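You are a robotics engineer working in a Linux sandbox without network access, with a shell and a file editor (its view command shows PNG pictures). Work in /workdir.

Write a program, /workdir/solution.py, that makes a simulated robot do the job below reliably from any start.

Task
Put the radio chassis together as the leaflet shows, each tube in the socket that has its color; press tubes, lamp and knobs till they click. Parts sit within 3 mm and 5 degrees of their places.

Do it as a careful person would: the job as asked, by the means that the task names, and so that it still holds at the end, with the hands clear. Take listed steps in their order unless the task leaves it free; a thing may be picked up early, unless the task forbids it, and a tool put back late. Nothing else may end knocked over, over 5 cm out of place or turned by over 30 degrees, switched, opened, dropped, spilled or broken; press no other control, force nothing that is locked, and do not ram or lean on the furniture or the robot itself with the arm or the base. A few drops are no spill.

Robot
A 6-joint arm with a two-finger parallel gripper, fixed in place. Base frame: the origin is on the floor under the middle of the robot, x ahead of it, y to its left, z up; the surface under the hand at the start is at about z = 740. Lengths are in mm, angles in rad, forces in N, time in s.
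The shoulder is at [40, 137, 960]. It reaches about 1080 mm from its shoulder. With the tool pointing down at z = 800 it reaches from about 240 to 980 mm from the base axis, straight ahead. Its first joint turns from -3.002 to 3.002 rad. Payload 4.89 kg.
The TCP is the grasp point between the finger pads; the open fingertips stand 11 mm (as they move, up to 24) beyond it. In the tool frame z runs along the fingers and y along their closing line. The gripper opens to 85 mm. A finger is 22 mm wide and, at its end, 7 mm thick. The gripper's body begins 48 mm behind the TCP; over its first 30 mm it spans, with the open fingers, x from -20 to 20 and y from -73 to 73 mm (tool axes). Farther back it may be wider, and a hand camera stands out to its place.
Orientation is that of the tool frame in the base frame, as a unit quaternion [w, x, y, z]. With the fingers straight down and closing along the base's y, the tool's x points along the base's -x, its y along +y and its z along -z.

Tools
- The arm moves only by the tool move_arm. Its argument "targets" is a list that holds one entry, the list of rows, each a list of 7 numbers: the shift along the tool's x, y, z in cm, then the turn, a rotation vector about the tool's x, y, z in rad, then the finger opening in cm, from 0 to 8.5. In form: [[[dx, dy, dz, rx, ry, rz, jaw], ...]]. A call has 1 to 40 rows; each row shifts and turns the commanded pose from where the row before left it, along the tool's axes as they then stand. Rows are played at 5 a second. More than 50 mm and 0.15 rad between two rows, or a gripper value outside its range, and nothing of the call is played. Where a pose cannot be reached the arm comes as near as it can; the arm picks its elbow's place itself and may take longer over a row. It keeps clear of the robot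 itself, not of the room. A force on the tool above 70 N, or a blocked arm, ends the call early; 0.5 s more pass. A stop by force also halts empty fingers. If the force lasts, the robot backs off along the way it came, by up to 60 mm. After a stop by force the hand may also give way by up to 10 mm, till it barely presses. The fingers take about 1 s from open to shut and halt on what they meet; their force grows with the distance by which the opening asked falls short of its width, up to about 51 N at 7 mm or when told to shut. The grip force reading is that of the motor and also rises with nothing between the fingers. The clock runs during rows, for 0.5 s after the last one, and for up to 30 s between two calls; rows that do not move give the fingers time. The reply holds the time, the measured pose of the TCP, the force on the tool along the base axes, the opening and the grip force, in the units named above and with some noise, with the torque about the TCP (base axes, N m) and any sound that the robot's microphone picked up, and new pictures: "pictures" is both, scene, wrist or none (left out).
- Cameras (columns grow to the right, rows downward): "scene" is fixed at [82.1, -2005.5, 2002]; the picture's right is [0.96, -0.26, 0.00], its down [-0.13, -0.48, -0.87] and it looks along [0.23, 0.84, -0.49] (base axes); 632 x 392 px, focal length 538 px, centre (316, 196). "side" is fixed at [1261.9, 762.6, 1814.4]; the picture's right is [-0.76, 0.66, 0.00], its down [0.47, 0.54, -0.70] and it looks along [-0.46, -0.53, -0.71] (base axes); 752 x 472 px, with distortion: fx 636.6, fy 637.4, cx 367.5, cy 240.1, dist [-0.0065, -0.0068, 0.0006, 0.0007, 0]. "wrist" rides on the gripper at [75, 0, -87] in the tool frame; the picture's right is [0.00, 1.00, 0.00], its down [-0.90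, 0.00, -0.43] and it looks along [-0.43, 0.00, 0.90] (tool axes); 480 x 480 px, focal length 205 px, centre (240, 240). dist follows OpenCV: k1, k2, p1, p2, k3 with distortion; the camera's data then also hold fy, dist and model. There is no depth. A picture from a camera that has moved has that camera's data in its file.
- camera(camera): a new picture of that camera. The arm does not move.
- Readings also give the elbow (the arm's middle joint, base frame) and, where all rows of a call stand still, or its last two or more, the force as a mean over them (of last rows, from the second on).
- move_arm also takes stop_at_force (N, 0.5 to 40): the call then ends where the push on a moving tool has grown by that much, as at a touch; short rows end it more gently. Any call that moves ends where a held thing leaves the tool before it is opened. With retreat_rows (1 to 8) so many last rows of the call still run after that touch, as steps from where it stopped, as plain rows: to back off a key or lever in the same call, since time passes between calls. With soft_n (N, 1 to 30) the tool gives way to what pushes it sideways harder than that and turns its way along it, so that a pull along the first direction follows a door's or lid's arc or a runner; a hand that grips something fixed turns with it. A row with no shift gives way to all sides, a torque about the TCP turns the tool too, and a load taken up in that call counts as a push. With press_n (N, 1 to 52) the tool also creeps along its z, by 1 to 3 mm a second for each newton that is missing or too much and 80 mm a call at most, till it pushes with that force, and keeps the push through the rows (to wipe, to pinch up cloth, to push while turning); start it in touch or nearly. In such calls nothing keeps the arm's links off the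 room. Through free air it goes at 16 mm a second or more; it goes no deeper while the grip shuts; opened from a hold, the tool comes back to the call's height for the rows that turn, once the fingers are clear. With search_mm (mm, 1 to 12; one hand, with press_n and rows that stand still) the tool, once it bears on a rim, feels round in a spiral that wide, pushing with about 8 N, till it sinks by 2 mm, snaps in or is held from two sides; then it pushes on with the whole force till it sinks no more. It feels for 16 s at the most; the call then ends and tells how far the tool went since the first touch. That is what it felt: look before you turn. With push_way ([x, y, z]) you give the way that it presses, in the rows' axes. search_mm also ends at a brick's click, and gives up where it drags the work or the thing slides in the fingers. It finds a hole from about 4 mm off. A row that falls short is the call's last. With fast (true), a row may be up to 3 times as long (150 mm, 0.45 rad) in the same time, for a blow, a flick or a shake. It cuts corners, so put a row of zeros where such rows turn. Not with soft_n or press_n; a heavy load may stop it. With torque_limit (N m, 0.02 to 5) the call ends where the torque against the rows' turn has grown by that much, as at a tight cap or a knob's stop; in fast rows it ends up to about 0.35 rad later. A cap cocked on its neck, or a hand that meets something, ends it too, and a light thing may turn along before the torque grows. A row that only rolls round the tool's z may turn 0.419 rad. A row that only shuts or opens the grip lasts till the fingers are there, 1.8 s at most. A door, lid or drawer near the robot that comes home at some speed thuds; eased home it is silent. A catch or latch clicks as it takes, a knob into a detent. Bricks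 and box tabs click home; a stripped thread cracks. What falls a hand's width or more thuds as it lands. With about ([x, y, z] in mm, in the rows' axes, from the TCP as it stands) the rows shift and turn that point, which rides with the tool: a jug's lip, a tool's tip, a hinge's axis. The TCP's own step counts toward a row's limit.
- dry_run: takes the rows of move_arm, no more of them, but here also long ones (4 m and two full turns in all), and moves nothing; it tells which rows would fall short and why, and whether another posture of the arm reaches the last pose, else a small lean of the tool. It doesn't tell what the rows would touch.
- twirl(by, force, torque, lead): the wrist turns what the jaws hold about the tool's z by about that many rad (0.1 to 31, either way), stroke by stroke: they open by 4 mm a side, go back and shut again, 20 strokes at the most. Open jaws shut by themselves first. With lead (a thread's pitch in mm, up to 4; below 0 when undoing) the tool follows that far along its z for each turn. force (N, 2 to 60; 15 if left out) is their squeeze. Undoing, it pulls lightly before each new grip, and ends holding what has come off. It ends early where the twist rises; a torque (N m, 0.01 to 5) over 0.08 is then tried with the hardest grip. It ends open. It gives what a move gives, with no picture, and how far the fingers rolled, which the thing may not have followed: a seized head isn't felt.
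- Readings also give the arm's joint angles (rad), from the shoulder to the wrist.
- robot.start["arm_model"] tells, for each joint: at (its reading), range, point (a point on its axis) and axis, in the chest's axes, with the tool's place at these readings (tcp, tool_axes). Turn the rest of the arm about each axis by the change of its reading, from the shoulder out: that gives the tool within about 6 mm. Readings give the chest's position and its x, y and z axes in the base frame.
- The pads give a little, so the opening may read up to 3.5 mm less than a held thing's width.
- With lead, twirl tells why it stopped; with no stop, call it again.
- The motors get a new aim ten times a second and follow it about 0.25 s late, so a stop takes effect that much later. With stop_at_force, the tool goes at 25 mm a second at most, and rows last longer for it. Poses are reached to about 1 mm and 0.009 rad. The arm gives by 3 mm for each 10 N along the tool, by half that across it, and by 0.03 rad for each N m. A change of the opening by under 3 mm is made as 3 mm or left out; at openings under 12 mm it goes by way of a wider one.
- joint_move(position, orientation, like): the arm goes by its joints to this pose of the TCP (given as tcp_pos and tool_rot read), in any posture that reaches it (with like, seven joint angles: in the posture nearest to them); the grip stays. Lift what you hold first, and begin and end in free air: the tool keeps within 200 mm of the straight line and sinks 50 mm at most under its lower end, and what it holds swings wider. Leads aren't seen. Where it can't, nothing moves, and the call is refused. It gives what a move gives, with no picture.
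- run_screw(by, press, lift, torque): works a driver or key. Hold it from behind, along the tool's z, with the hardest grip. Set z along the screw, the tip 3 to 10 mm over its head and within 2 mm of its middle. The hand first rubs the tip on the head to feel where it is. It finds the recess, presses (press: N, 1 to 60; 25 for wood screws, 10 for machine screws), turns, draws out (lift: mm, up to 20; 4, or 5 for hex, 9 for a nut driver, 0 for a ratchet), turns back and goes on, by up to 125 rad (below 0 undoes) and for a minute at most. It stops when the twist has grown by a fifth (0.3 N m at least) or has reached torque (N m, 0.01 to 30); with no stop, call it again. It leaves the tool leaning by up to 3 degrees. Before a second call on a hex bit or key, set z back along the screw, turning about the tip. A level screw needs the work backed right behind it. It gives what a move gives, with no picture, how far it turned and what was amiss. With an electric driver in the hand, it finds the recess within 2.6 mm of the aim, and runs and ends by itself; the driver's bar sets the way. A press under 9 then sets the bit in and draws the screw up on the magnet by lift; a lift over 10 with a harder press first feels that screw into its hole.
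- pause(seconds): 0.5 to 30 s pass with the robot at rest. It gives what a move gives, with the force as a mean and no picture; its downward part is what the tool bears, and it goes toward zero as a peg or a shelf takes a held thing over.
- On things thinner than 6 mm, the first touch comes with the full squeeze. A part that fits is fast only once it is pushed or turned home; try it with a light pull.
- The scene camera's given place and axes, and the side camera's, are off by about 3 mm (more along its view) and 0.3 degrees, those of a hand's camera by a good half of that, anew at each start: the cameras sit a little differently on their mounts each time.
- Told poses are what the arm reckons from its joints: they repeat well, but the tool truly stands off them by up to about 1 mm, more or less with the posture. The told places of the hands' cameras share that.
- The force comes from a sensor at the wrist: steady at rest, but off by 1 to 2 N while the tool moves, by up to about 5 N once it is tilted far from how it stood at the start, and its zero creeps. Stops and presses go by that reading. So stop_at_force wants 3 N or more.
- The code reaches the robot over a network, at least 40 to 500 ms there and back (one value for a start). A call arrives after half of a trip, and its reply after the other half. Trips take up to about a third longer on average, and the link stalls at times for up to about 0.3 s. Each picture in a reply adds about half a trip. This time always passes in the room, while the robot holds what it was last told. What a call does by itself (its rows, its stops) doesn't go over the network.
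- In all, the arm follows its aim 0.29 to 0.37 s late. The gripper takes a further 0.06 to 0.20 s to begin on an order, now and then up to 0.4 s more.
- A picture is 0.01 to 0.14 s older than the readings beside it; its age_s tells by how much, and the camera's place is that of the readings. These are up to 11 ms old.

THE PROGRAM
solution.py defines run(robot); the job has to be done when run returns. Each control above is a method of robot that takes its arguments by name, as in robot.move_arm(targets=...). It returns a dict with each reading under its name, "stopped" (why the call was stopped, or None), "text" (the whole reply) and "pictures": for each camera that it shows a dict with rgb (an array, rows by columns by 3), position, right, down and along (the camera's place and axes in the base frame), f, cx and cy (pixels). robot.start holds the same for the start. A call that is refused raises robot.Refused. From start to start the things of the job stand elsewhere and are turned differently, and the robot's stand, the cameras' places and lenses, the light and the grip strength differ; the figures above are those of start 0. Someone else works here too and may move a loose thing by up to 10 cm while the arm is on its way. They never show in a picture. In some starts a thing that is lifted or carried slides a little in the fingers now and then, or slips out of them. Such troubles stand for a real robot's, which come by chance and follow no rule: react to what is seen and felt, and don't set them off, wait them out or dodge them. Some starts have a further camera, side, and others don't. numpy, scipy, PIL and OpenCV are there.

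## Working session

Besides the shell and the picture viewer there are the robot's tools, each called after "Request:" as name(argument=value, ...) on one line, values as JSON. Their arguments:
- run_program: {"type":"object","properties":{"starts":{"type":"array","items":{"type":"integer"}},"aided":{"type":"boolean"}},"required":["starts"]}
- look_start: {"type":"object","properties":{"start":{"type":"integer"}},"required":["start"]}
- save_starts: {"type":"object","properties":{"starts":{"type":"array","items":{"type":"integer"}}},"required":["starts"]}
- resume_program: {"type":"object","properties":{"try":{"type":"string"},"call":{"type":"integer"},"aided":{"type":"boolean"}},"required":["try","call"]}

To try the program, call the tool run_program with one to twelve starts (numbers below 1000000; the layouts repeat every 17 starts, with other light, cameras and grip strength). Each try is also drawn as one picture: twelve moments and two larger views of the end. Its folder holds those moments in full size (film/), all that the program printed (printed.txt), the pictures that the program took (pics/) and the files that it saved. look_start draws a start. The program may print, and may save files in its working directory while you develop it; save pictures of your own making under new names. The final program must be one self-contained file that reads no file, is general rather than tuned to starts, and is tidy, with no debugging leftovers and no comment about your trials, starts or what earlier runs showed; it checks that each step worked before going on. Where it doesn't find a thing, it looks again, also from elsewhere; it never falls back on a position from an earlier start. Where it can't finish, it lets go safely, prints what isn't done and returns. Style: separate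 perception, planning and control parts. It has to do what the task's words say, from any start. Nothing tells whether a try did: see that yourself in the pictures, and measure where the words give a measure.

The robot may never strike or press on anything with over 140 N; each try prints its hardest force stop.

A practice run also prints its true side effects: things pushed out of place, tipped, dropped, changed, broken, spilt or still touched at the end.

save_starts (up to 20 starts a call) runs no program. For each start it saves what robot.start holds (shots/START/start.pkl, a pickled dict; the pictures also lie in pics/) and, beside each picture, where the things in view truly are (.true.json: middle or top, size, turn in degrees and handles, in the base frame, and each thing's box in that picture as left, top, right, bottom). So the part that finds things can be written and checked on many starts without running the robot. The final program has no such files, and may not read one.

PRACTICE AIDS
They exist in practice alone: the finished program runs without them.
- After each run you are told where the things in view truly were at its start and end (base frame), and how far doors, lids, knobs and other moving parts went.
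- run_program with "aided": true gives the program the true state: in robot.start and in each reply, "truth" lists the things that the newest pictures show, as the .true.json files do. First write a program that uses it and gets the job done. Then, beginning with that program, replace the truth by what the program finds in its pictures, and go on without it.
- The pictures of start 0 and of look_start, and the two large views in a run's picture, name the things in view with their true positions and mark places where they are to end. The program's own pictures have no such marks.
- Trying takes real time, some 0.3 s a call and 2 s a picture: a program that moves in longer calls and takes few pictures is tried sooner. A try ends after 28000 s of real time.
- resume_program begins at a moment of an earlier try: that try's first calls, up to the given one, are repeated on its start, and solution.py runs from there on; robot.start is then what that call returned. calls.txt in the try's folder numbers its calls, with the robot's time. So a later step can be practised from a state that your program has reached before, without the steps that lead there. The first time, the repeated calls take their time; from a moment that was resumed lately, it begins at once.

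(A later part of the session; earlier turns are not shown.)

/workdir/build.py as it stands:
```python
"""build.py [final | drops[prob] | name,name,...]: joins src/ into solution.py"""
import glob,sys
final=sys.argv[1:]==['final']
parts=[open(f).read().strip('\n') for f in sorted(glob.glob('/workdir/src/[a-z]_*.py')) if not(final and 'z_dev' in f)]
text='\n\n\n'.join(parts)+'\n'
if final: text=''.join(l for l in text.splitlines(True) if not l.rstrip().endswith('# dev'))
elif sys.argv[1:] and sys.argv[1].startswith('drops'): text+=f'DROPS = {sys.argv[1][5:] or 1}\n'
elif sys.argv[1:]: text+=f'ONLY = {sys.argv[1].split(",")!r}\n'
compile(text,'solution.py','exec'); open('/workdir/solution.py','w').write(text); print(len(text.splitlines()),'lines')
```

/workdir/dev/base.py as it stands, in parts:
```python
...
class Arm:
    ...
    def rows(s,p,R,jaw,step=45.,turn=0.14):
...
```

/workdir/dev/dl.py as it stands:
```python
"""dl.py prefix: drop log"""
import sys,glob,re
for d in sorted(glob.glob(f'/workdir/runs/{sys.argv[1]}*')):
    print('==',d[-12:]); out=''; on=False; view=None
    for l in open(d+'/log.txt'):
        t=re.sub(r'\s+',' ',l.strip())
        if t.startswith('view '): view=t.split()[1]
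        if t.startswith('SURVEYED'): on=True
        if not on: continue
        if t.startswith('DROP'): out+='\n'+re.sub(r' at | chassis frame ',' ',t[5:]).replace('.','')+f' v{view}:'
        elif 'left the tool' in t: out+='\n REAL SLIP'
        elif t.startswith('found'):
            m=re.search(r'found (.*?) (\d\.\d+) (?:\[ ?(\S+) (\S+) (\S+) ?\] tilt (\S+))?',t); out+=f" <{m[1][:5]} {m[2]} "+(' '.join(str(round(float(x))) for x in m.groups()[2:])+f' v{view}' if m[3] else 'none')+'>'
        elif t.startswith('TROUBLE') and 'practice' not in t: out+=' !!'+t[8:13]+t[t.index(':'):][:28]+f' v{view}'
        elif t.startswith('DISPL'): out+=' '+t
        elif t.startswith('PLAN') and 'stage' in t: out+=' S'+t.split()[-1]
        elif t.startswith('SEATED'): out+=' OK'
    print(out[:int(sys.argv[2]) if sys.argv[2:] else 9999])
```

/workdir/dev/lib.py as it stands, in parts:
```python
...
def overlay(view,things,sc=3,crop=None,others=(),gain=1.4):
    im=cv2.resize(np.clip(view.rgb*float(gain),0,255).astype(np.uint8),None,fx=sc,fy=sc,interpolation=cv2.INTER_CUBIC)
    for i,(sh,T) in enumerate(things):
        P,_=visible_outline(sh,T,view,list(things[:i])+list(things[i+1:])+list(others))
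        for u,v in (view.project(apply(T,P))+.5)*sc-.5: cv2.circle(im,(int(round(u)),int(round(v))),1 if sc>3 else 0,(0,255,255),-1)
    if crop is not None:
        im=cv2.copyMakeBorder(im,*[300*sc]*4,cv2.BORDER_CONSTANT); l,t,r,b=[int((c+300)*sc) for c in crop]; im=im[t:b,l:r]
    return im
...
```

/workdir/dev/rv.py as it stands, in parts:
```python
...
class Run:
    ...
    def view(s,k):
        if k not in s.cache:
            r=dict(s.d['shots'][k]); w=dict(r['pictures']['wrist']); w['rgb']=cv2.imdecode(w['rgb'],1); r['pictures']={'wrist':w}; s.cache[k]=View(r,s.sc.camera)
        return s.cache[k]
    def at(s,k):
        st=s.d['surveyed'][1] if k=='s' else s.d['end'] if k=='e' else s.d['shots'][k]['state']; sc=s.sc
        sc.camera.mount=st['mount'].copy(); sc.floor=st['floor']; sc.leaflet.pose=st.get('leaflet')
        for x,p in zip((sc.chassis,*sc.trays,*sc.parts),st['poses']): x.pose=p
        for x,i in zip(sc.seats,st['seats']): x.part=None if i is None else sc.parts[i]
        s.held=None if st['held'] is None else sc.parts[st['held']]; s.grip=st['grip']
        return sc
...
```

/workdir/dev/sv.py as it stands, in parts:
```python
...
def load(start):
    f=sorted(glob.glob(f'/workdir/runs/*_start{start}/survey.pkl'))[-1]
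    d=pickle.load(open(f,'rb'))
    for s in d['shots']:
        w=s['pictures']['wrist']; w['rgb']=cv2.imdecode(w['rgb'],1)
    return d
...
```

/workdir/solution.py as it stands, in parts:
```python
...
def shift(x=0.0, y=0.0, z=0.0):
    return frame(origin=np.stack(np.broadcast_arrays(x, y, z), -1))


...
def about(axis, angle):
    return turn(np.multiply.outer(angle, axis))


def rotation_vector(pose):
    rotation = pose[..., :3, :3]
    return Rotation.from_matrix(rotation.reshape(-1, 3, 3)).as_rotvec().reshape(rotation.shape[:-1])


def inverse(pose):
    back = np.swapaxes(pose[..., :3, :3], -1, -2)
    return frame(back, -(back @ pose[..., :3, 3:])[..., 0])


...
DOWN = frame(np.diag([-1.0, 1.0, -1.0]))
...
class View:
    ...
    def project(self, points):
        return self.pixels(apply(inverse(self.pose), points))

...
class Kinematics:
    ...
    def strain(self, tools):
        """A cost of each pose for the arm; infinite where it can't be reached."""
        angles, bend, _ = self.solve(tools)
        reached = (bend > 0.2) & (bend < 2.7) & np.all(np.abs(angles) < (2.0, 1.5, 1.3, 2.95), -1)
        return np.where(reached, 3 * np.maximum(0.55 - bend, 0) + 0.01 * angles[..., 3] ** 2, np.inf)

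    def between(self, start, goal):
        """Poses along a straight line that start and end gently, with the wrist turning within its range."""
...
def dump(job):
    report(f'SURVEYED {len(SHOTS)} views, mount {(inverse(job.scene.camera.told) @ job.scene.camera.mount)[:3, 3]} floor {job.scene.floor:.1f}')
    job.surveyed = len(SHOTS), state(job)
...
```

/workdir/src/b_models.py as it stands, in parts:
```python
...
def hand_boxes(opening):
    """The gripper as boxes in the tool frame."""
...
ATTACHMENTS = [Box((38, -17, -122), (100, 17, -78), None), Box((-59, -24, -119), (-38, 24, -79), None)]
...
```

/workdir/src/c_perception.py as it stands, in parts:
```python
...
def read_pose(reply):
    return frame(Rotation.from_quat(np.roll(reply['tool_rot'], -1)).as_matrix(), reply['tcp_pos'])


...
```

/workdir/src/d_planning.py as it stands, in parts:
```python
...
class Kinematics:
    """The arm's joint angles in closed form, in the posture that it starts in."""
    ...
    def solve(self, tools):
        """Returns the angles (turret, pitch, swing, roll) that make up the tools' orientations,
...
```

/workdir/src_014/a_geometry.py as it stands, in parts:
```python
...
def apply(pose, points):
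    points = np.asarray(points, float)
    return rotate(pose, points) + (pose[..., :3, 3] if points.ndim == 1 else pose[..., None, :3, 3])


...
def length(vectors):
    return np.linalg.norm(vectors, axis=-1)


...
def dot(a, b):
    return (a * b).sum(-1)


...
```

```bash
cd /workdir; c(){ grep -n -A$3 -m1 "view $2\$" runs/015_start$1/log.txt | sed -E 's/ +/ /g; s/the commanded pose.*//' | cut -c1-230; echo; }; c 324 432 16; c 324 54 8;  c 324 64 8; c 324 302 8; c 324 423 8; grep -n -B8 -A4 "70 N\|above" runs/015_start333/log.txt | sed -E 's/ +/ /g' | cut -c1-250 | head -30
```

```text
1640: view 432
1641- watch 
1642- track speaker True 0.65 n712 foot [0.1 0.1 0.1] deg [-0. -0.1 -0. ]
1643- #760 t3326 [ 618.5 -237. 761.2] e[ 0.8 -0.4 -0.6] r0.003 F[ 0.76 -1.59 1.13] w85.1 g0.0 stop_at_force 
1644- #761 t3328 [ 618.4 -237.1 761.5] e[ 0.7 -0.5 -0.3] r0.003 F[ 0.67 -1.68 1.83] w82.1 g47.4 
1645- #762 t3330 [ 618. -236.9 795.7] e[ 0.3 -0.3 -1.1] r0.004 F[ 0.8 -0.7 -1.1] w82.1 g47.1 
1646- #763 t3336 [ 612.9 -195.4 889.9] e[ 3.9 -32. 91. ] r0.660 F[-0.4 -1.3 -0.2] w82.1 g46.9 pictures 
1647- #764 t3341 [ 606.6 -162.3 798.6] e[-2.4 1.1 -0.3] r0.060 F[-1.55 -0.64 -0.17] w82.1 g47.1 pictures 
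1648- view 433
1649- held speaker 0.65 n85 foot [-0.3 -0. 0.1] deg [-0. 0.2 0. ]
1650- #765 t3348 [ 607.4 -163.2 785.4] e[-1.6 1. 8. ] r0.039 F[-1.26 -0.22 0.56] w82.1 g48.0 stop_at_force 
1651- DOWN [-1.58 1.02 -0.03]
1652- #766 t3350 [ 607.4 -163.2 785.4] e[-1.6 1. 8. ] r0.039 F[-1.27 -0.2 1.3 ] w85.1 g0.0 
1653- #767 t3351 [ 607.8 -148.5 793.8] e[ -1.2 -23.6 -5.6] r0.039 F[-1.3 -0.7 0.6] w85.1 g0.1 pictures out of reach, approached as far as the arm can: row 3 (row 3: the arm would meet the robot's body; short by 6.0 mm and 0.0 rad)
1654- #768 t3352 [ 607.8 -148.5 793.7] e[ -1.2 12.5 -73.3] r1.610 F[-1.4 -0.7 0.7] w85.1 g0.0 pictures out of reach, approached as far as the arm can: row 1 (row 1: the arm would meet the robot's body; short by 11.0 mm and 0.0 rad
1655-TROUBLE speaker: the arm stopped on its way
1656- #769 t3354 [ 607.8 -148.8 794.9] e[ 0. -0.3 -117.1] r0.000 F[-0.7 -0.9 0.9] w85.1 g0.0 stop_at_force out of reach, approached as far as the arm can: row 1 (row 1: the arm would meet the robot's body; short by 4.0 mm and 0.0 

212: view 54
213- dot votes [0.18]
214-PLAN coil can [ 775. -504.9 754.6] tilt 89.2 az -31 yaw -88.6 lean 1>0 stage cost 5.6 open 44 w 28
215- #81 t405 [ 741.8 -484.4 873.4] e[-0.1 -0.1 0.1] r0.001 F[ 0.7 -0.57 -1.15] w43.9 g0.1 
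216- #82 t411 [ 770.3 -500.9 872.6] e[-16.3 9.3 53. ] r1.159 F[-0.3 0.3 -0.3] w43.9 g0.1 pictures 
217- #83 t417 [ 786.6 -510.1 819.7] e[-0. 0.1 0.1] r0.003 F[ 0.34 -0.23 0.56] w43.9 g0.0 pictures 
218- view 55
219- watch 
220- track coil can True 0.61 n284 foot [-0.1 0.2 0.2] deg [-0.1 0.1 -0.1]

251: view 64
252- dot votes [0.19]
253-PLAN coil can [ 780.6 -497.4 755. ] tilt 89.0 az -15 yaw -64.1 lean 1>0 stage cost 5.6 open 44 w 28
254- #98 t488 [ 743.4 -486.5 873.4] e[ 0. -0.2 -0.1] r0.001 F[ 0.2 0.31 -0.52] w44.4 g0.1 
255- #99 t493 [ 773.2 -494.5 872.4] e[-19.7 5. 52.4] r1.222 F[-0.4 0.1 -0.9] w44.4 g0.1 pictures 
256- #100 t499 [ 792.5 -499.2 819.9] e[-0.4 0.3 -0.1] r0.008 F[-0.17 -0.23 0.59] w44.4 g0.1 pictures 
257- view 65
258- watch 
259- track coil can True 0.58 n284 foot [0. 0.2 0. ] deg [-0.5 0.3 -0.3]

1190: view 302
1191- dot votes [0.15]
1192-PLAN coil can [ 608.7 -163.9 755.5] tilt 90.2 az -91 yaw 4.5 lean 45>45 seat cost 2.6 open 44 w 28
1193- #548 t2350 [ 607.3 -202.6 874.6] e[0.1 0.1 0.2] r0.004 F[ 0.86 -0.69 0.47] w43.7 g0.1 
1194- #549 t2355 [ 606. -223.7 800.5] e[ 0.1 -0.4 -0.6] r0.003 F[ 1.47 -0.59 1.16] w43.7 g0.0 pictures 
1195- view 303
1196- watch 
1197- track coil can True 0.65 n281 foot [ 0. 0.1 -0.2] deg [0.7 0. 0.5]
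1198- #550 t2360 [ 607.3 -190.8 768.4] e[-1. 0.7 -0. ] r0.005 F[ 1.25 -1.89 1.27] w43.7 g0.2 stop_at_force 

1603: view 423
1604- watch 
1605- track speaker True 0.56 n565 foot [ 0.1 0. -0.3] deg [ 0.5 -0.5 0.2]
1606- #742 t3234 [ 627.7 -361.5 780.1] e[ 0.3 0. -0. ] r0.006 F[ 0.51 -1.96 -0.57] w84.9 g0.0 stop_at_force 
1607- #743 t3236 [ 627.6 -361.6 780.5] e[ 0.2 -0.1 0.4] r0.005 F[ 0.36 -1.77 -0.42] w82.1 g47.6 
1608- #744 t3238 [ 627.6 -361.3 815.8] e[0.2 0.2 0.7] r0.006 F[ 1.1 -1.5 -2.6] w82.1 g48.1 
1609- #745 t3244 [ 618. -248.2 915.7] e[ 9. -91.9 91.9] r1.448 F[ 2. -1.7 -1.2] w82.1 g48.3 pictures 
1610- #746 t3251 [ 610.3 -156. 824.8] e[1.3 0.3 1. ] r0.008 F[ 2.13 -0.94 0.7 ] w82.1 g48.3 pictures 
1611- view 424

1346- SEATED lamp foot [-0.5 -0. 0. ] deg [ 0. 0. -0.]
1347- #641 t2686 [765.6 -82.4 903.2] e[-0.1 -0. -0.2] r0.003 F[-0.28 0.63 0.71] w85.2 g0.2 
1348- #642 t2689 [765.6 -82.3 903.2] e[-0. 0.1 -0.1] r0.001 F[-0.26 0.64 0.7 ] w0.0 g37.3 
1349- #643 t2693 [766.6 -82.9 844.3] e[-0.3 0.3 0.2] r0.005 F[-1.7 0.81 0.3 ] w0.0 g36.4 
1350- #644 t2695 [767. -82.9 835.6] e[0.1 0.3 4.5] r0.005 F[-1.1 1.5 1.7] w0.0 g36.4 stop_at_force stopped in row 9: the force on the tool changed by as much as was asked; the commanded pose now lies on the row's line, as far along as the tool got
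1351- #645 t2697 [767.4 -83. 835.5] e[ 0.4 -0.1 4.1] r0.002 F[-2.1 1.53 8.86] w0.0 g36.0 
1352- #646 t2699 [767.6 -83.1 835.2] e[ 0.6 -0.2 7.9] r0.006 F[-1.81 1.5 16.52] w0.0 g36.2 
1353- #647 t2700 [768.8 -83.5 834.7] e[ 1.8 -0.6 11.3] r0.010 F[-0.4 0.96 23.25] w0.0 g36.0 
1354: #648 t2702 [769.7 -84. 834.8] e[ 2.7 -1.1 15.3] r0.011 F[-1.5 0.7 2.2] w0.0 g36.2 stops so far: 1, the hardest at 70 N stopped in row 3: the force on the tool passed its limit at 70 N (the readings are from after the stop); the commanded pose i
1355: #649 t2705 [770.8 -83.9 834.3] e[ 1.1 0.1 12.7] r0.008 F[-4.48 1.66 28.51] w0.0 g35.8 stops so far: 1, the hardest at 70 N
1356: #650 t2707 [771.3 -83.9 834.2] e[ 1.6 0.1 19.5] r0.008 F[-9.22 2.9 42.47] w0.0 g35.6 stops so far: 1, the hardest at 70 N
1357: #651 t2709 [771.3 -83.8 834.2] e[ 1.6 0.2 24.1] r0.008 F[-11.31 3.6 50.95] w0.0 g35.6 stops so far: 1, the hardest at 70 N
1358: #652 t2710 [771.3 -83.8 834.2] e[ 1.6 0.2 27.1] r0.010 F[-13.04 3.97 57.06] w0.0 g35.5 stops so far: 1, the hardest at 70 N
1359- TIP lamp [ 4.39 -0.62 -1.92] F [-11.34 3.16 56.76]
1360: #653 t2714 [767.2 -82.7 859.8] e[ 0.3 0.5 -1.3] r0.004 F[-1.03 0.38 0.24] w0.0 g36.9 stops so far: 1, the hardest at 70 N
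1361-TROUBLE lamp: it does not click
1362: #654 t2717 [767.2 -82.8 911.3] e[ 0. -0.1 0. ] r0.000 F[-1.47 0.29 0.15] w0.0 g36.9 stop_at_force stops so far: 1, the hardest at 70 N
1363: #655 t2722 [ 719.7 -300.1 895.1] e[-1. -0.6 0.2] r0.008 F[-0.9 0.68 -0.18] w0.0 g36.8 pictures stops so far: 1, the hardest at 70 N
1364- view 356
1365: #656 t2728 [ 720.3 -298.5 895.1] e[-0.4 -0.4 0.2] r0.003 F[-1.3 0.71 1.12] w0.0 g36.8 pictures stops so far: 1, the hardest at 70 N
1366- view 357
1367- track speaker True 0.65 n444 foot [-0. -0.2 -0.2] deg [ 0.2 0.1 -0.1]
1368- watch 
1369-PLAN speaker [ 721.6 -299.1 788. ] tilt 1.5 az -7 yaw 1.0 lean 2>0 seat cost 0.1 open 21 w 5
1370: #657 t2730 [ 720.3 -298.5 895.1] e[-0.2 -0.2 0.1] r0.002 F[-1.26 0.64 1.1 ] w20.8 g0.0 stops so far: 1, the hardest at 70 N
1371: #658 t2738 [ 712.1 -299.8 885.6] e[ 0.7 -0.1 -0.7] r0.003 F[-1.12 0.81 0.86] w20.8 g0.0 pictures stops so far: 1, the hardest at 70 N
1372- view 358
1373- watch 
1374- track speaker True 0.66 n539 foot [ 0. -0.2 -0.4] deg [-0.3 0.3 -0.1]
1375: #659 t2743 [ 710.6 -299.3 840.9] e[-0. -0.1 -0.1] r0.007 F[-0.53 -0.06 0.98] w20.8 g0.0 stop_at_force stops so far: 1, the hardest at 70 N
```

```bash
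cd /workdir; grep -h -o -i "sound[^#]*" runs/01[345]*/log.txt | sed -E 's/[0-9.]+//g' | cut -c1-110| sort | uniq -c | sort -rn | head -12;  grep -h -B3 "left the tool" runs/015_start324/log.txt | sed -E 's/ +/ /g; s/the commanded pose.*//' | cut -c1-200; grep -h -o "out of reach.*" runs/01[2345]*/log.txt | sed -E 's/[0-9.]+//g' | cut -c1-110| sort | uniq -c | sort -rn | head; cd dev; python - <<'E'
from rv import *
r=Run('015_start324'); s=r.d['shots'][433]; print(s['text'][:900]); K=Kinematics(r.start); T=read_pose(s); print(T, K.solve(T)[:2], K.base,K.upper,K.fore,K.side,K.wrist,K.hand); print(r.start['arm_model'])
E
```

```text
 track coil can True 0.61 n284 foot [-0.1 0.2 0.2] deg [-0.1 0.1 -0.1]
 #84 t422 [ 786.4 -511. 774.6] e[-0.1 0.2 -0.2] r0.004 F[ 0.74 -0.28 0.83] w43.9 g0.1 stop_at_force 
 #85 t424 [ 786.3 -511. 774.7] e[-0.2 0.2 -0.1] r0.001 F[ 0.66 -0.2 1.05] w28.1 g49.8 
 #86 t426 [ 786.3 -510.9 809.8] e[-0.2 0.3 -0. ] r0.001 F[-0.3 0.1 -0.5] w0.0 g11.0 stopped in row 6: the held thing left the tool; 
--
 #102 t506 [ 793.6 -500.5 774.6] e[ 0.1 -0.1 -0.3] r0.003 F[-0.36 -0.25 0.96] w28.1 g49.8 
 #103 t508 [ 793.7 -500.7 809.8] e[ 0.2 -0.3 -0.1] r0.006 F[-0.2 0.1 -1.1] w28.1 g50.4 
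 #104 t515 [ 678.3 -305.7 880.6] e[ 81. -134.4 91.5] r1.618 F[ 0.4 -0.3 0.2] w28.1 g49.9 pictures 
 #105 t520 [ 598.6 -170.5 795.2] e[1.3 0.8 6.1] r0.006 F[-0.9 0. 1.2] w0.0 g28.7 pictures heard: thud stopped in row 24: the held thing left the tool; 
--
 #550 t2360 [ 607.3 -190.8 768.4] e[-1. 0.7 -0. ] r0.005 F[ 1.25 -1.89 1.27] w43.7 g0.2 stop_at_force 
 #551 t2362 [ 607.3 -190.9 768.6] e[-1. 0.6 0.2] r0.003 F[ 1.42 -2.13 1.56] w28.1 g50.3 
 #552 t2364 [ 607.3 -191. 803.9] e[-1. 0.5 0.5] r0.002 F[ 1.5 -1.2 0.2] w28.1 g49.9 
 #553 t2366 [ 607.1 -191.3 904.5] e[-176.5 -83.8 42.6] r2.044 F[ 1.5 -0.9 0.9] w0.0 g17.4 pictures heard: thud stopped in row 7: the held thing left the tool; 
--
 #746 t3251 [ 610.3 -156. 824.8] e[1.3 0.3 1. ] r0.008 F[ 2.13 -0.94 0.7 ] w82.1 g48.3 pictures 
 view 424
 held speaker 0.75 n168 foot [ 5.5 -0. 14.5] deg [ 0. 12.3 -0. ]
 #747 t3254 [ 610. -155.6 848.2] e[ 1. -0.7 17.1] r0.082 F[ 1.6 -1.1 0.9] w41.6 g1.6 pictures stopped in row 7: the held thing left the tool; 
     37 out of reach, approached as far as the arm can: row  (row : the arm would meet the robot's body; short by  mm 
t: 3341.3
tcp_pos: [606.6, -162.3, 798.6]
tool_rot: [0.351, 0.623, -0.614, 0.334]
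contact_force: [-1.6, -0.6, -0.2]
mean force: [-1.55, -0.64, -0.17]
moment: [0.12, -0.13, 0.2]
gripper_width: 82.1
gripper_force: 47.1
joint angles: [-0.168, 0.761, 0.0, 2.002, 2.998, 2.564, -1.881]
elbow: [350.0, -42.0, 1268.0]
joints allow a turn about the tool's z of: [4.887, -1.047]
chest position: [0.1, 0.0, 960.0]
chest axes: [[1.0, 0.0, 0.0], [0.0, 1.0, 0.0], [0.0, 0.0, 1.0]]
[[   0.02   -1.     -0.01  606.6 ]
 [  -0.53    0.     -0.85 -162.3 ]
 [   0.85    0.03   -0.53  798.6 ]
 [   0.      0.      0.      1.  ]] (array([-0.17, -0.23, -0.99, -1.88]), np.float64(2.001950306677494)) [ 60.1   0.  960. ] 424.9853312092522 391.98428294042833 134.0318 99.95405999999997 242.0824
{'at': [-1.13656, 0.0569, 0.0, 1.76488, 1.82352, 1.57167, -1.13795], 'range': [[-2.96706, 2.96706], [-1.65806, 1.95477], [0.0, 0.0], [0.03491, 2.86234], [-1.15192, 4.76475], [-2.96706, 2.96706], [-3.05433, 3.05433]], 'point': [[60.0, 0.0, 0.0], [185.2, 58.1, 0.0], [185.2, 58.1, 0.0], [76.5, -18.9, 424.3], [236.2, -363.4, 327.0], [351.5, -310.0, 327.0], [393.5, -400.9, 227.1]], 'axis': [[0.0, 0.0, 1.0], [0.9072, 0.4207, 0.0], [0.0, 0.0, 0.0], [0.9072, 0.4207, 0.0], [-0.9072, -0.4207, 0.0], [-0.4207, 0.9072, -0.0018], [0.0, -0.002, -1.0]], 'slides': [False, False, False, False, False, False, False], 'tcp': [393.5, -401.2, 85.1], 'tool_axes': [[-1.0, -0.0014, 0.0], [-0.0014, 1.0, -0.002], [0.0, -0.002, -1.0]]}
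```

```bash
cd /workdir; ls runs/015_start324/film | head -20; python - <<'E'
import cv2,glob
f=sorted(glob.glob('/workdir/runs/015_start324/film/*'))
im=cv2.imread('/workdir/runs/015_start324/film.png'); cv2.imwrite('/workdir/v.png',cv2.resize(im[600:,:640],None,fx=1.6,fy=1.6))
E
```

```text
00_0s.png
01_64s.png
02_128s.png
03_311s.png
04_499s.png
05_772s.png
06_1077s.png
07_1329s.png
08_1655s.png
09_2277s.png
10_2799s.png
11_3393s.png
```

View /workdir/v.png

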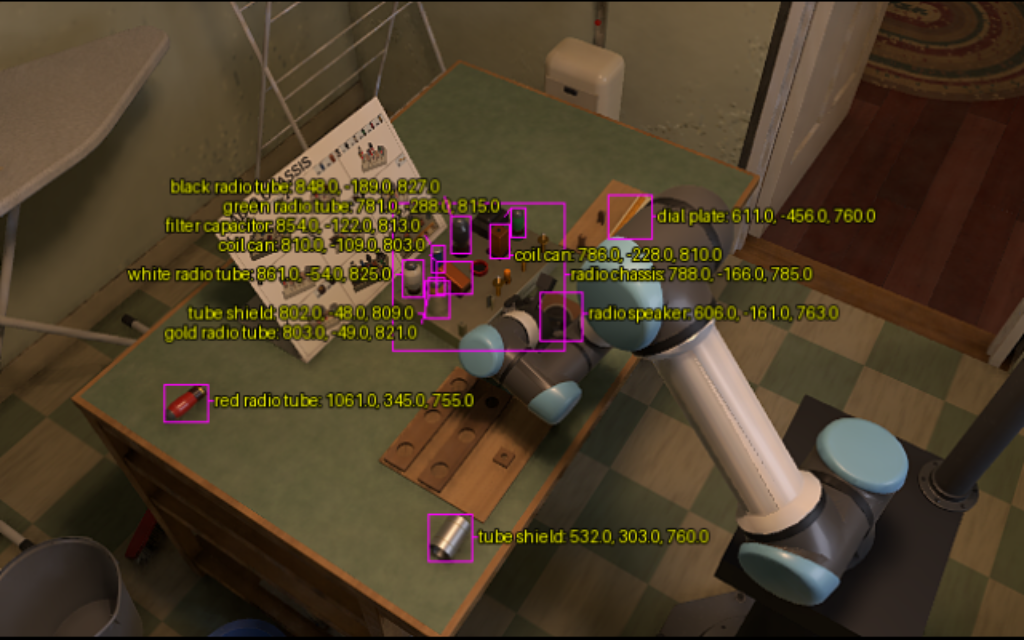

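```bash
cd /workdir/dev; cat > t45.py <<'E'
from rv import *
def gap(K,T):
    pts=K.solve(T)[2]; a,b=pts[18],pts[18]+2*(pts[23]-pts[18])
    hand=apply(T,np.vstack([list(product(*zip(x.low,x.high))) for x in ATTACHMENTS+hand_boxes(85)]))
    t=np.clip(dot(hand-a,b-a)/dot(b-a,b-a),0,1); d=length(hand-a-t[:,None]*(b-a)); return d.min(),d.argmin()
r=Run('015_start324'); K=Kinematics(r.start); T=read_pose(r.d['shots'][433])
for p in ([606.6,-162.3,798.6],[607.4,-163.2,785.4],[607.8,-148.5,793.8]): T[:3,3]=p; print(gap(K,T))
res=[]
for f in glob.glob('/workdir/runs/01[2-5]*/views.pkl'):
    d=pickle.load(open(f,'rb'))
    for s in d['shots']: T=read_pose(s); res.append((gap(K,T)[0],*np.round(K.solve(T)[0],2)))
print(np.array(sorted(res)[:14]))
E
python t45.py; cd ..; grep -h -o "heard: [a-z ,]*" runs/01[345]*/log.txt | cut -c1-25| sort | uniq -c | sort -rn | head -12; c(){ grep -n -A$3 -m1 "view $2\$" runs/015_start$1/log.txt | sed -E 's/ +/ /g; s/the commanded pose.*//; s/stopped in row.*/STOP/' | cut -c1-170; echo; }; c 329 65 22;  c 324 312 20
```

```text
(np.float64(60.714462108157875), np.int64(94))
(np.float64(60.69854853092706), np.int64(94))
(np.float64(61.21379953393192), np.int64(94))
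[[26.4   0.23  0.66 -0.96 -0.81]
 [36.47  0.21  0.64 -1.25 -0.9 ]
 [48.48  0.11  0.36 -1.05 -1.16]
 [54.45  0.29 -0.37 -1.05 -1.98]
 [55.39  0.69  0.25 -0.94 -1.26]
 [57.16  0.09  0.27 -1.03 -1.26]
 [57.25  0.18 -0.36 -1.02 -1.99]
 [57.26  0.24 -0.3  -1.02 -1.91]
 [57.83  0.15  0.46 -1.27 -1.09]
 [58.71 -0.05 -0.19 -1.03 -1.79]
 [59.86  0.25  0.9  -0.68 -0.46]
 [60.61  0.12 -0.44 -0.98 -2.09]
 [60.71 -0.17 -0.23 -0.99 -1.88]
 [60.81  0.   -0.1  -1.05 -1.68]]
     76 heard: snap
     30 heard: thud
      4 heard: snap stops so far
      3 heard: thud stops so far
      2 heard: thud stopped in ro
      1 heard: thud, thud, thud
      1 heard: snap stopped in ro
281: view 65
282- held coil can 0.95 n30 foot [-0.6 0. 8.4] deg [ 0. 4.6 -0. ]
283- chassis 0.44 n422 foot [-0.1 0.3 -0. ] deg [ 0. -0. -0.1]
284- #115 t533 [ 900.2 -111.6 868.3] e[ 0. -0.3 0.2] r0.005 F[-0.69 1.21 1.21] w27.9 g42.2 pictures 
285- view 66
286- held coil can 0.96 n30 foot [-0. 0. -0.] deg [ 0. -0. -0.]
287- chassis 0.41 n449 foot [-0. 0.2 -0. ] deg [ 0. -0. -0.]
288- #116 t535 [ 900.2 -111.7 857. ] e[ 0.1 -0.5 -0.1] r0.004 F[-0.68 1.25 1.66] w27.9 g41.8 
289- #117 t538 [ 900.3 -111.9 846.8] e[ 0.2 -0.7 5.7] r0.004 F[-0.4 1.4 2.9] w27.9 g42.0 stop_at_force STOP
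290- TOUCH coil can [ 0.2 -0.72 0.67]
291- PRESSED coil can [ 0.2 -0.72 0.67] clicks 0 F [0.28 0.15 1.24]
292- #118 t540 [ 900.3 -111.9 846.9] e[0. 0. 0.1] r0.000 F[-0.49 1.43 2.33] w34.7 g0.0 
293- #119 t542 [899.7 -82.4 880.7] e[-1. 0.4 -0.4] r0.000 F[-0.85 1.06 1.25] w34.7 g0.0 pictures 
294- view 67
295- track coil can False 0.32 n47 foot [0.2 0.9 0.1] deg [ 2.6 -0.6 0. ]
296- #120 t548 [ 901.1 -124.7 916.6] e[1. 0.2 0.6] r0.006 F[-0.65 0.71 0.63] w34.7 g0.1 pictures 
297- view 68
298- #121 t553 [ 901.1 -124.3 917. ] e[0.9 1. 1. ] r0.008 F[-0.11 0.51 1.09] w34.7 g0.0 pictures 
299- view 69
300- track coil can False 0.24 n204 foot [ 0.8 -0.5 -0.2] deg [-1. -3.6 1.6]
301- #122 t558 [ 904.2 -121.4 914.5] e[ 0.3 -0.1 -0.1] r0.003 F[-0.45 0.89 0.04] w34.7 g0.1 pictures 
302- view 70
303- #123 t563 [888.9 -92.2 910.6] e[-0.1 -0.2 0.1] r0.003 F[-0.31 0.34 0.68] w34.7 g0.0 pictures 

1233: view 312
1234- watch 
1235- track coil can True 0.69 n279 foot [-0. 0.1 -0. ] deg [0.4 0. 0.3]
1236- #568 t2446 [ 600.3 -179.2 768.5] e[ 0.2 -0.5 0.1] r0.006 F[ 1.91 -1.04 -0.12] w44.4 g0.1 stop_at_force 
1237- #569 t2448 [ 600.3 -179.2 768.7] e[ 0.2 -0.5 0.3] r0.006 F[ 1.86 -1.13 0.24] w28.1 g49.9 
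1238- #570 t2450 [ 600.1 -178.7 802.7] e[-0. 0. -0.7] r0.004 F[ 1.7 -0.7 -0.7] w28.1 g49.6 
1239- #571 t2457 [ 641.3 -162. 904.9] e[-142.3 -54.5 43. ] r3.091 F[ 1.5 -1.1 -0.8] w28.1 g49.8 pictures 
1240- #572 t2464 [ 745.4 -121.7 905. ] e[-38.2 -14.2 43.1] r0.891 F[ 0.1 -1.5 -1.2] w28.1 g50.0 pictures 
1241- #573 t2470 [ 783.5 -107.1 862.3] e[-0.1 0.4 0.4] r0.006 F[ 0.63 -1.05 -1. ] w28.1 g49.6 pictures 
1242- view 313
1243- held coil can 0.96 n30 foot [ 0.1 -0. 7.4] deg [-0. 4.7 0. ]
1244- chassis 0.47 n570 foot [-0.1 -0. -0. ] deg [-0. 0. -0.]
1245- #574 t2473 [ 783.4 -107.9 869.6] e[-0. -0.4 0.9] r0.005 F[-0.19 -1.46 -1.63] w28.1 g49.8 pictures 
1246- view 314
1247- held coil can 0.85 n30 foot [-0.2 -0. -0.2] deg [-0. -0.2 0. ]
1248- chassis 0.44 n623 foot [-0.2 -0.1 0. ] deg [-0. -0. -0.]
1249- #575 t2476 [ 783.6 -107.8 857.6] e[ 0.2 -0.1 -0.1] r0.004 F[ 0.49 -1.04 -0.75] w28.1 g49.3 
1250- #576 t2478 [ 783.7 -107.9 848. ] e[ 0.3 -0.2 6.3] r0.003 F[ 0.1 -1.5 -0.5] w28.1 g50.7 stop_at_force STOP
1251- TOUCH coil can [ 0.34 -0.22 1.33]
1252- PRESSED coil can [ 0.34 -0.22 1.33] clicks 0 F [-0.39 -0.46 0.25]
1253- #577 t2480 [ 783.7 -107.9 848. ] e[0. 0. 0.] r0.003 F[-0.03 -1.37 -0.79] w34.7 g0.1 
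```

```bash
cd /workdir; python build.py >/dev/null; cat >> solution.py <<'E'
def run(robot):
    K = Kinematics(robot.start); rng = np.random.default_rng(1); out = []; home = read_pose(robot.start)
    while len(out) < 1300:
        turret, pitch, swing, roll = rng.uniform(-0.6, 0.3), rng.uniform(-1.45, 1.45), rng.uniform(-1.3, 1.3), rng.uniform(-2.95, 2.95)
        if abs(swing) < 0.5 and abs(pitch) < 0.7 and rng.random() < 0.7: continue
        T = about(Z, turret) @ shift(rng.uniform(480, 1050), 0, rng.uniform(760, 920)) @ about(Y, pitch) @ about(X, swing) @ DOWN @ about(Z, roll)
        if not np.isfinite(K.strain(T)) or -T[2, 2] < 0.12: continue
        way = K.between(home, T); way = np.array([home, *way[::-1][::max(1, len(way) // 10)][::-1]])
        steps = inverse(way[:-1]) @ way[1:]; rows = np.c_[steps[:, :3, 3] / 10, rotation_vector(steps), np.full(len(steps), 8.5)]
        try: text = robot.dry_run(targets=[rows.tolist()])['text']
        except robot.Refused as e: text = 'REFUSED ' + str(e)
        out.append((T, way, text))
    pickle.dump((out, dict(arm_model=robot.start['arm_model'], **{'chest position': robot.start['chest position']})), open('dry.pkl', 'wb'))
    print(out[0][2][:300])
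E
cd dev; cat > t46.py <<'E'
from rv import *
ims=[]
for name,k in (('015_start329',65),('015_start324',313)):
    r=Run(name); v=r.view(k)
    for j in (0,1):
        sc=r.at(k+j); P=v.tool@inverse(r.grip); u=v.project(apply(P,r.held.shape.middle)).astype(int)
        ims.append(overlay(v,[(r.held.shape,P)],4,(u[0]-50,u[1]-60,u[0]+50,u[1]+60)))
cv2.imwrite('/workdir/v.png',np.hstack(ims)[...,::-1])
E
python t46.py
```

```text
(no output)
```

View /workdir/v.png

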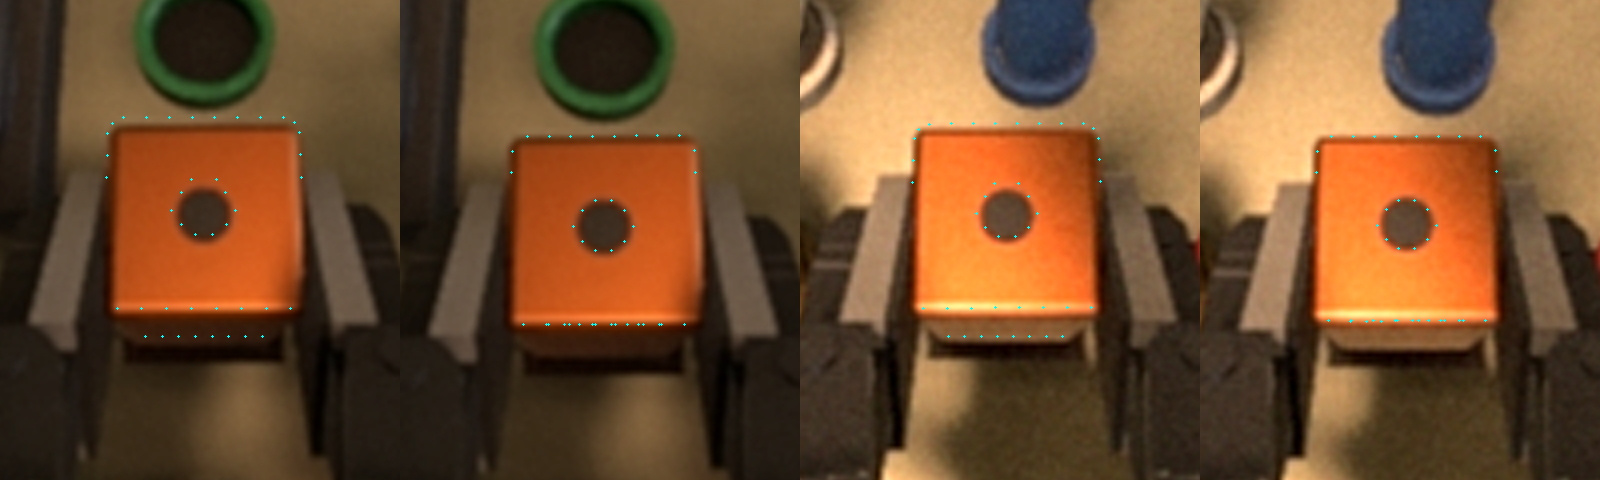

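Request:
run_program(starts=[0], aided=true)

```text
start 0: the program ran to its end; ended at 109 s after 1300 calls; force stops 0; side effects: none; picture: runs/016_start0/film.png
truly, at the start (base frame, mm): radio chassis middle [784.0, -60.0, 785.0], turned -89.0 degrees; tube shield middle [494.0, 317.0, 773.0], turned -180.0 degrees; coil can middle [506.0, -276.0, 776.0], turned 109.0 degrees; tube shield middle [513.0, 120.0, 773.0], turned -142.0 degrees; coil can middle [714.0, -463.0, 776.0], turned -73.0 degrees; filter capacitor middle [615.0, 157.0, 779.0], turned -90.0 degrees; radio speaker middle [686.0, -297.0, 788.0], turned -90.0 degrees; dial plate middle [610.0, -355.0, 760.0], turned -90.0 degrees; gold radio tube middle [778.0, 164.0, 755.0], turned 134.0 degrees; red radio tube middle [574.0, 245.0, 760.0], turned 25.0 degrees; green radio tube middle [685.0, 157.0, 779.0], turned -90.0 degrees; white radio tube middle [685.0, 235.0, 789.0], turned -90.0 degrees; black radio tube middle [615.0, 313.0, 791.0], turned -90.0 degrees; dial lamp middle [546.0, 194.0, 753.0], turned 0.0 degrees; small radio knob middle [614.0, -478.0, 753.0], turned -114.0 degrees; large tuning knob middle [552.0, -269.0, 755.0], turned -179.0 degrees
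truly, at the end (base frame, mm): radio chassis middle [784.0, -60.0, 785.0], turned -89.0 degrees; tube shield middle [494.0, 317.0, 773.0], turned -180.0 degrees; coil can middle [506.0, -276.0, 776.0], turned 109.0 degrees; tube shield middle [513.0, 120.0, 773.0], turned -142.0 degrees; coil can middle [714.0, -463.0, 776.0], turned -73.0 degrees; filter capacitor middle [615.0, 157.0, 779.0], turned -90.0 degrees; radio speaker middle [686.0, -297.0, 788.0], turned -90.0 degrees; dial plate middle [610.0, -355.0, 760.0], turned -90.0 degrees; gold radio tube middle [778.0, 164.0, 755.0], turned 134.0 degrees; red radio tube middle [574.0, 245.0, 760.0], turned 25.0 degrees; green radio tube middle [685.0, 157.0, 779.0], turned -90.0 degrees; white radio tube middle [685.0, 235.0, 789.0], turned -90.0 degrees; black radio tube middle [615.0, 313.0, 791.0], turned -90.0 degrees; dial lamp middle [546.0, 194.0, 753.0], turned 0.0 degrees; small radio knob middle [614.0, -478.0, 753.0], turned -114.0 degrees; large tuning knob middle [552.0, -269.0, 755.0], turned -179.0 degrees
every row is in reach
```

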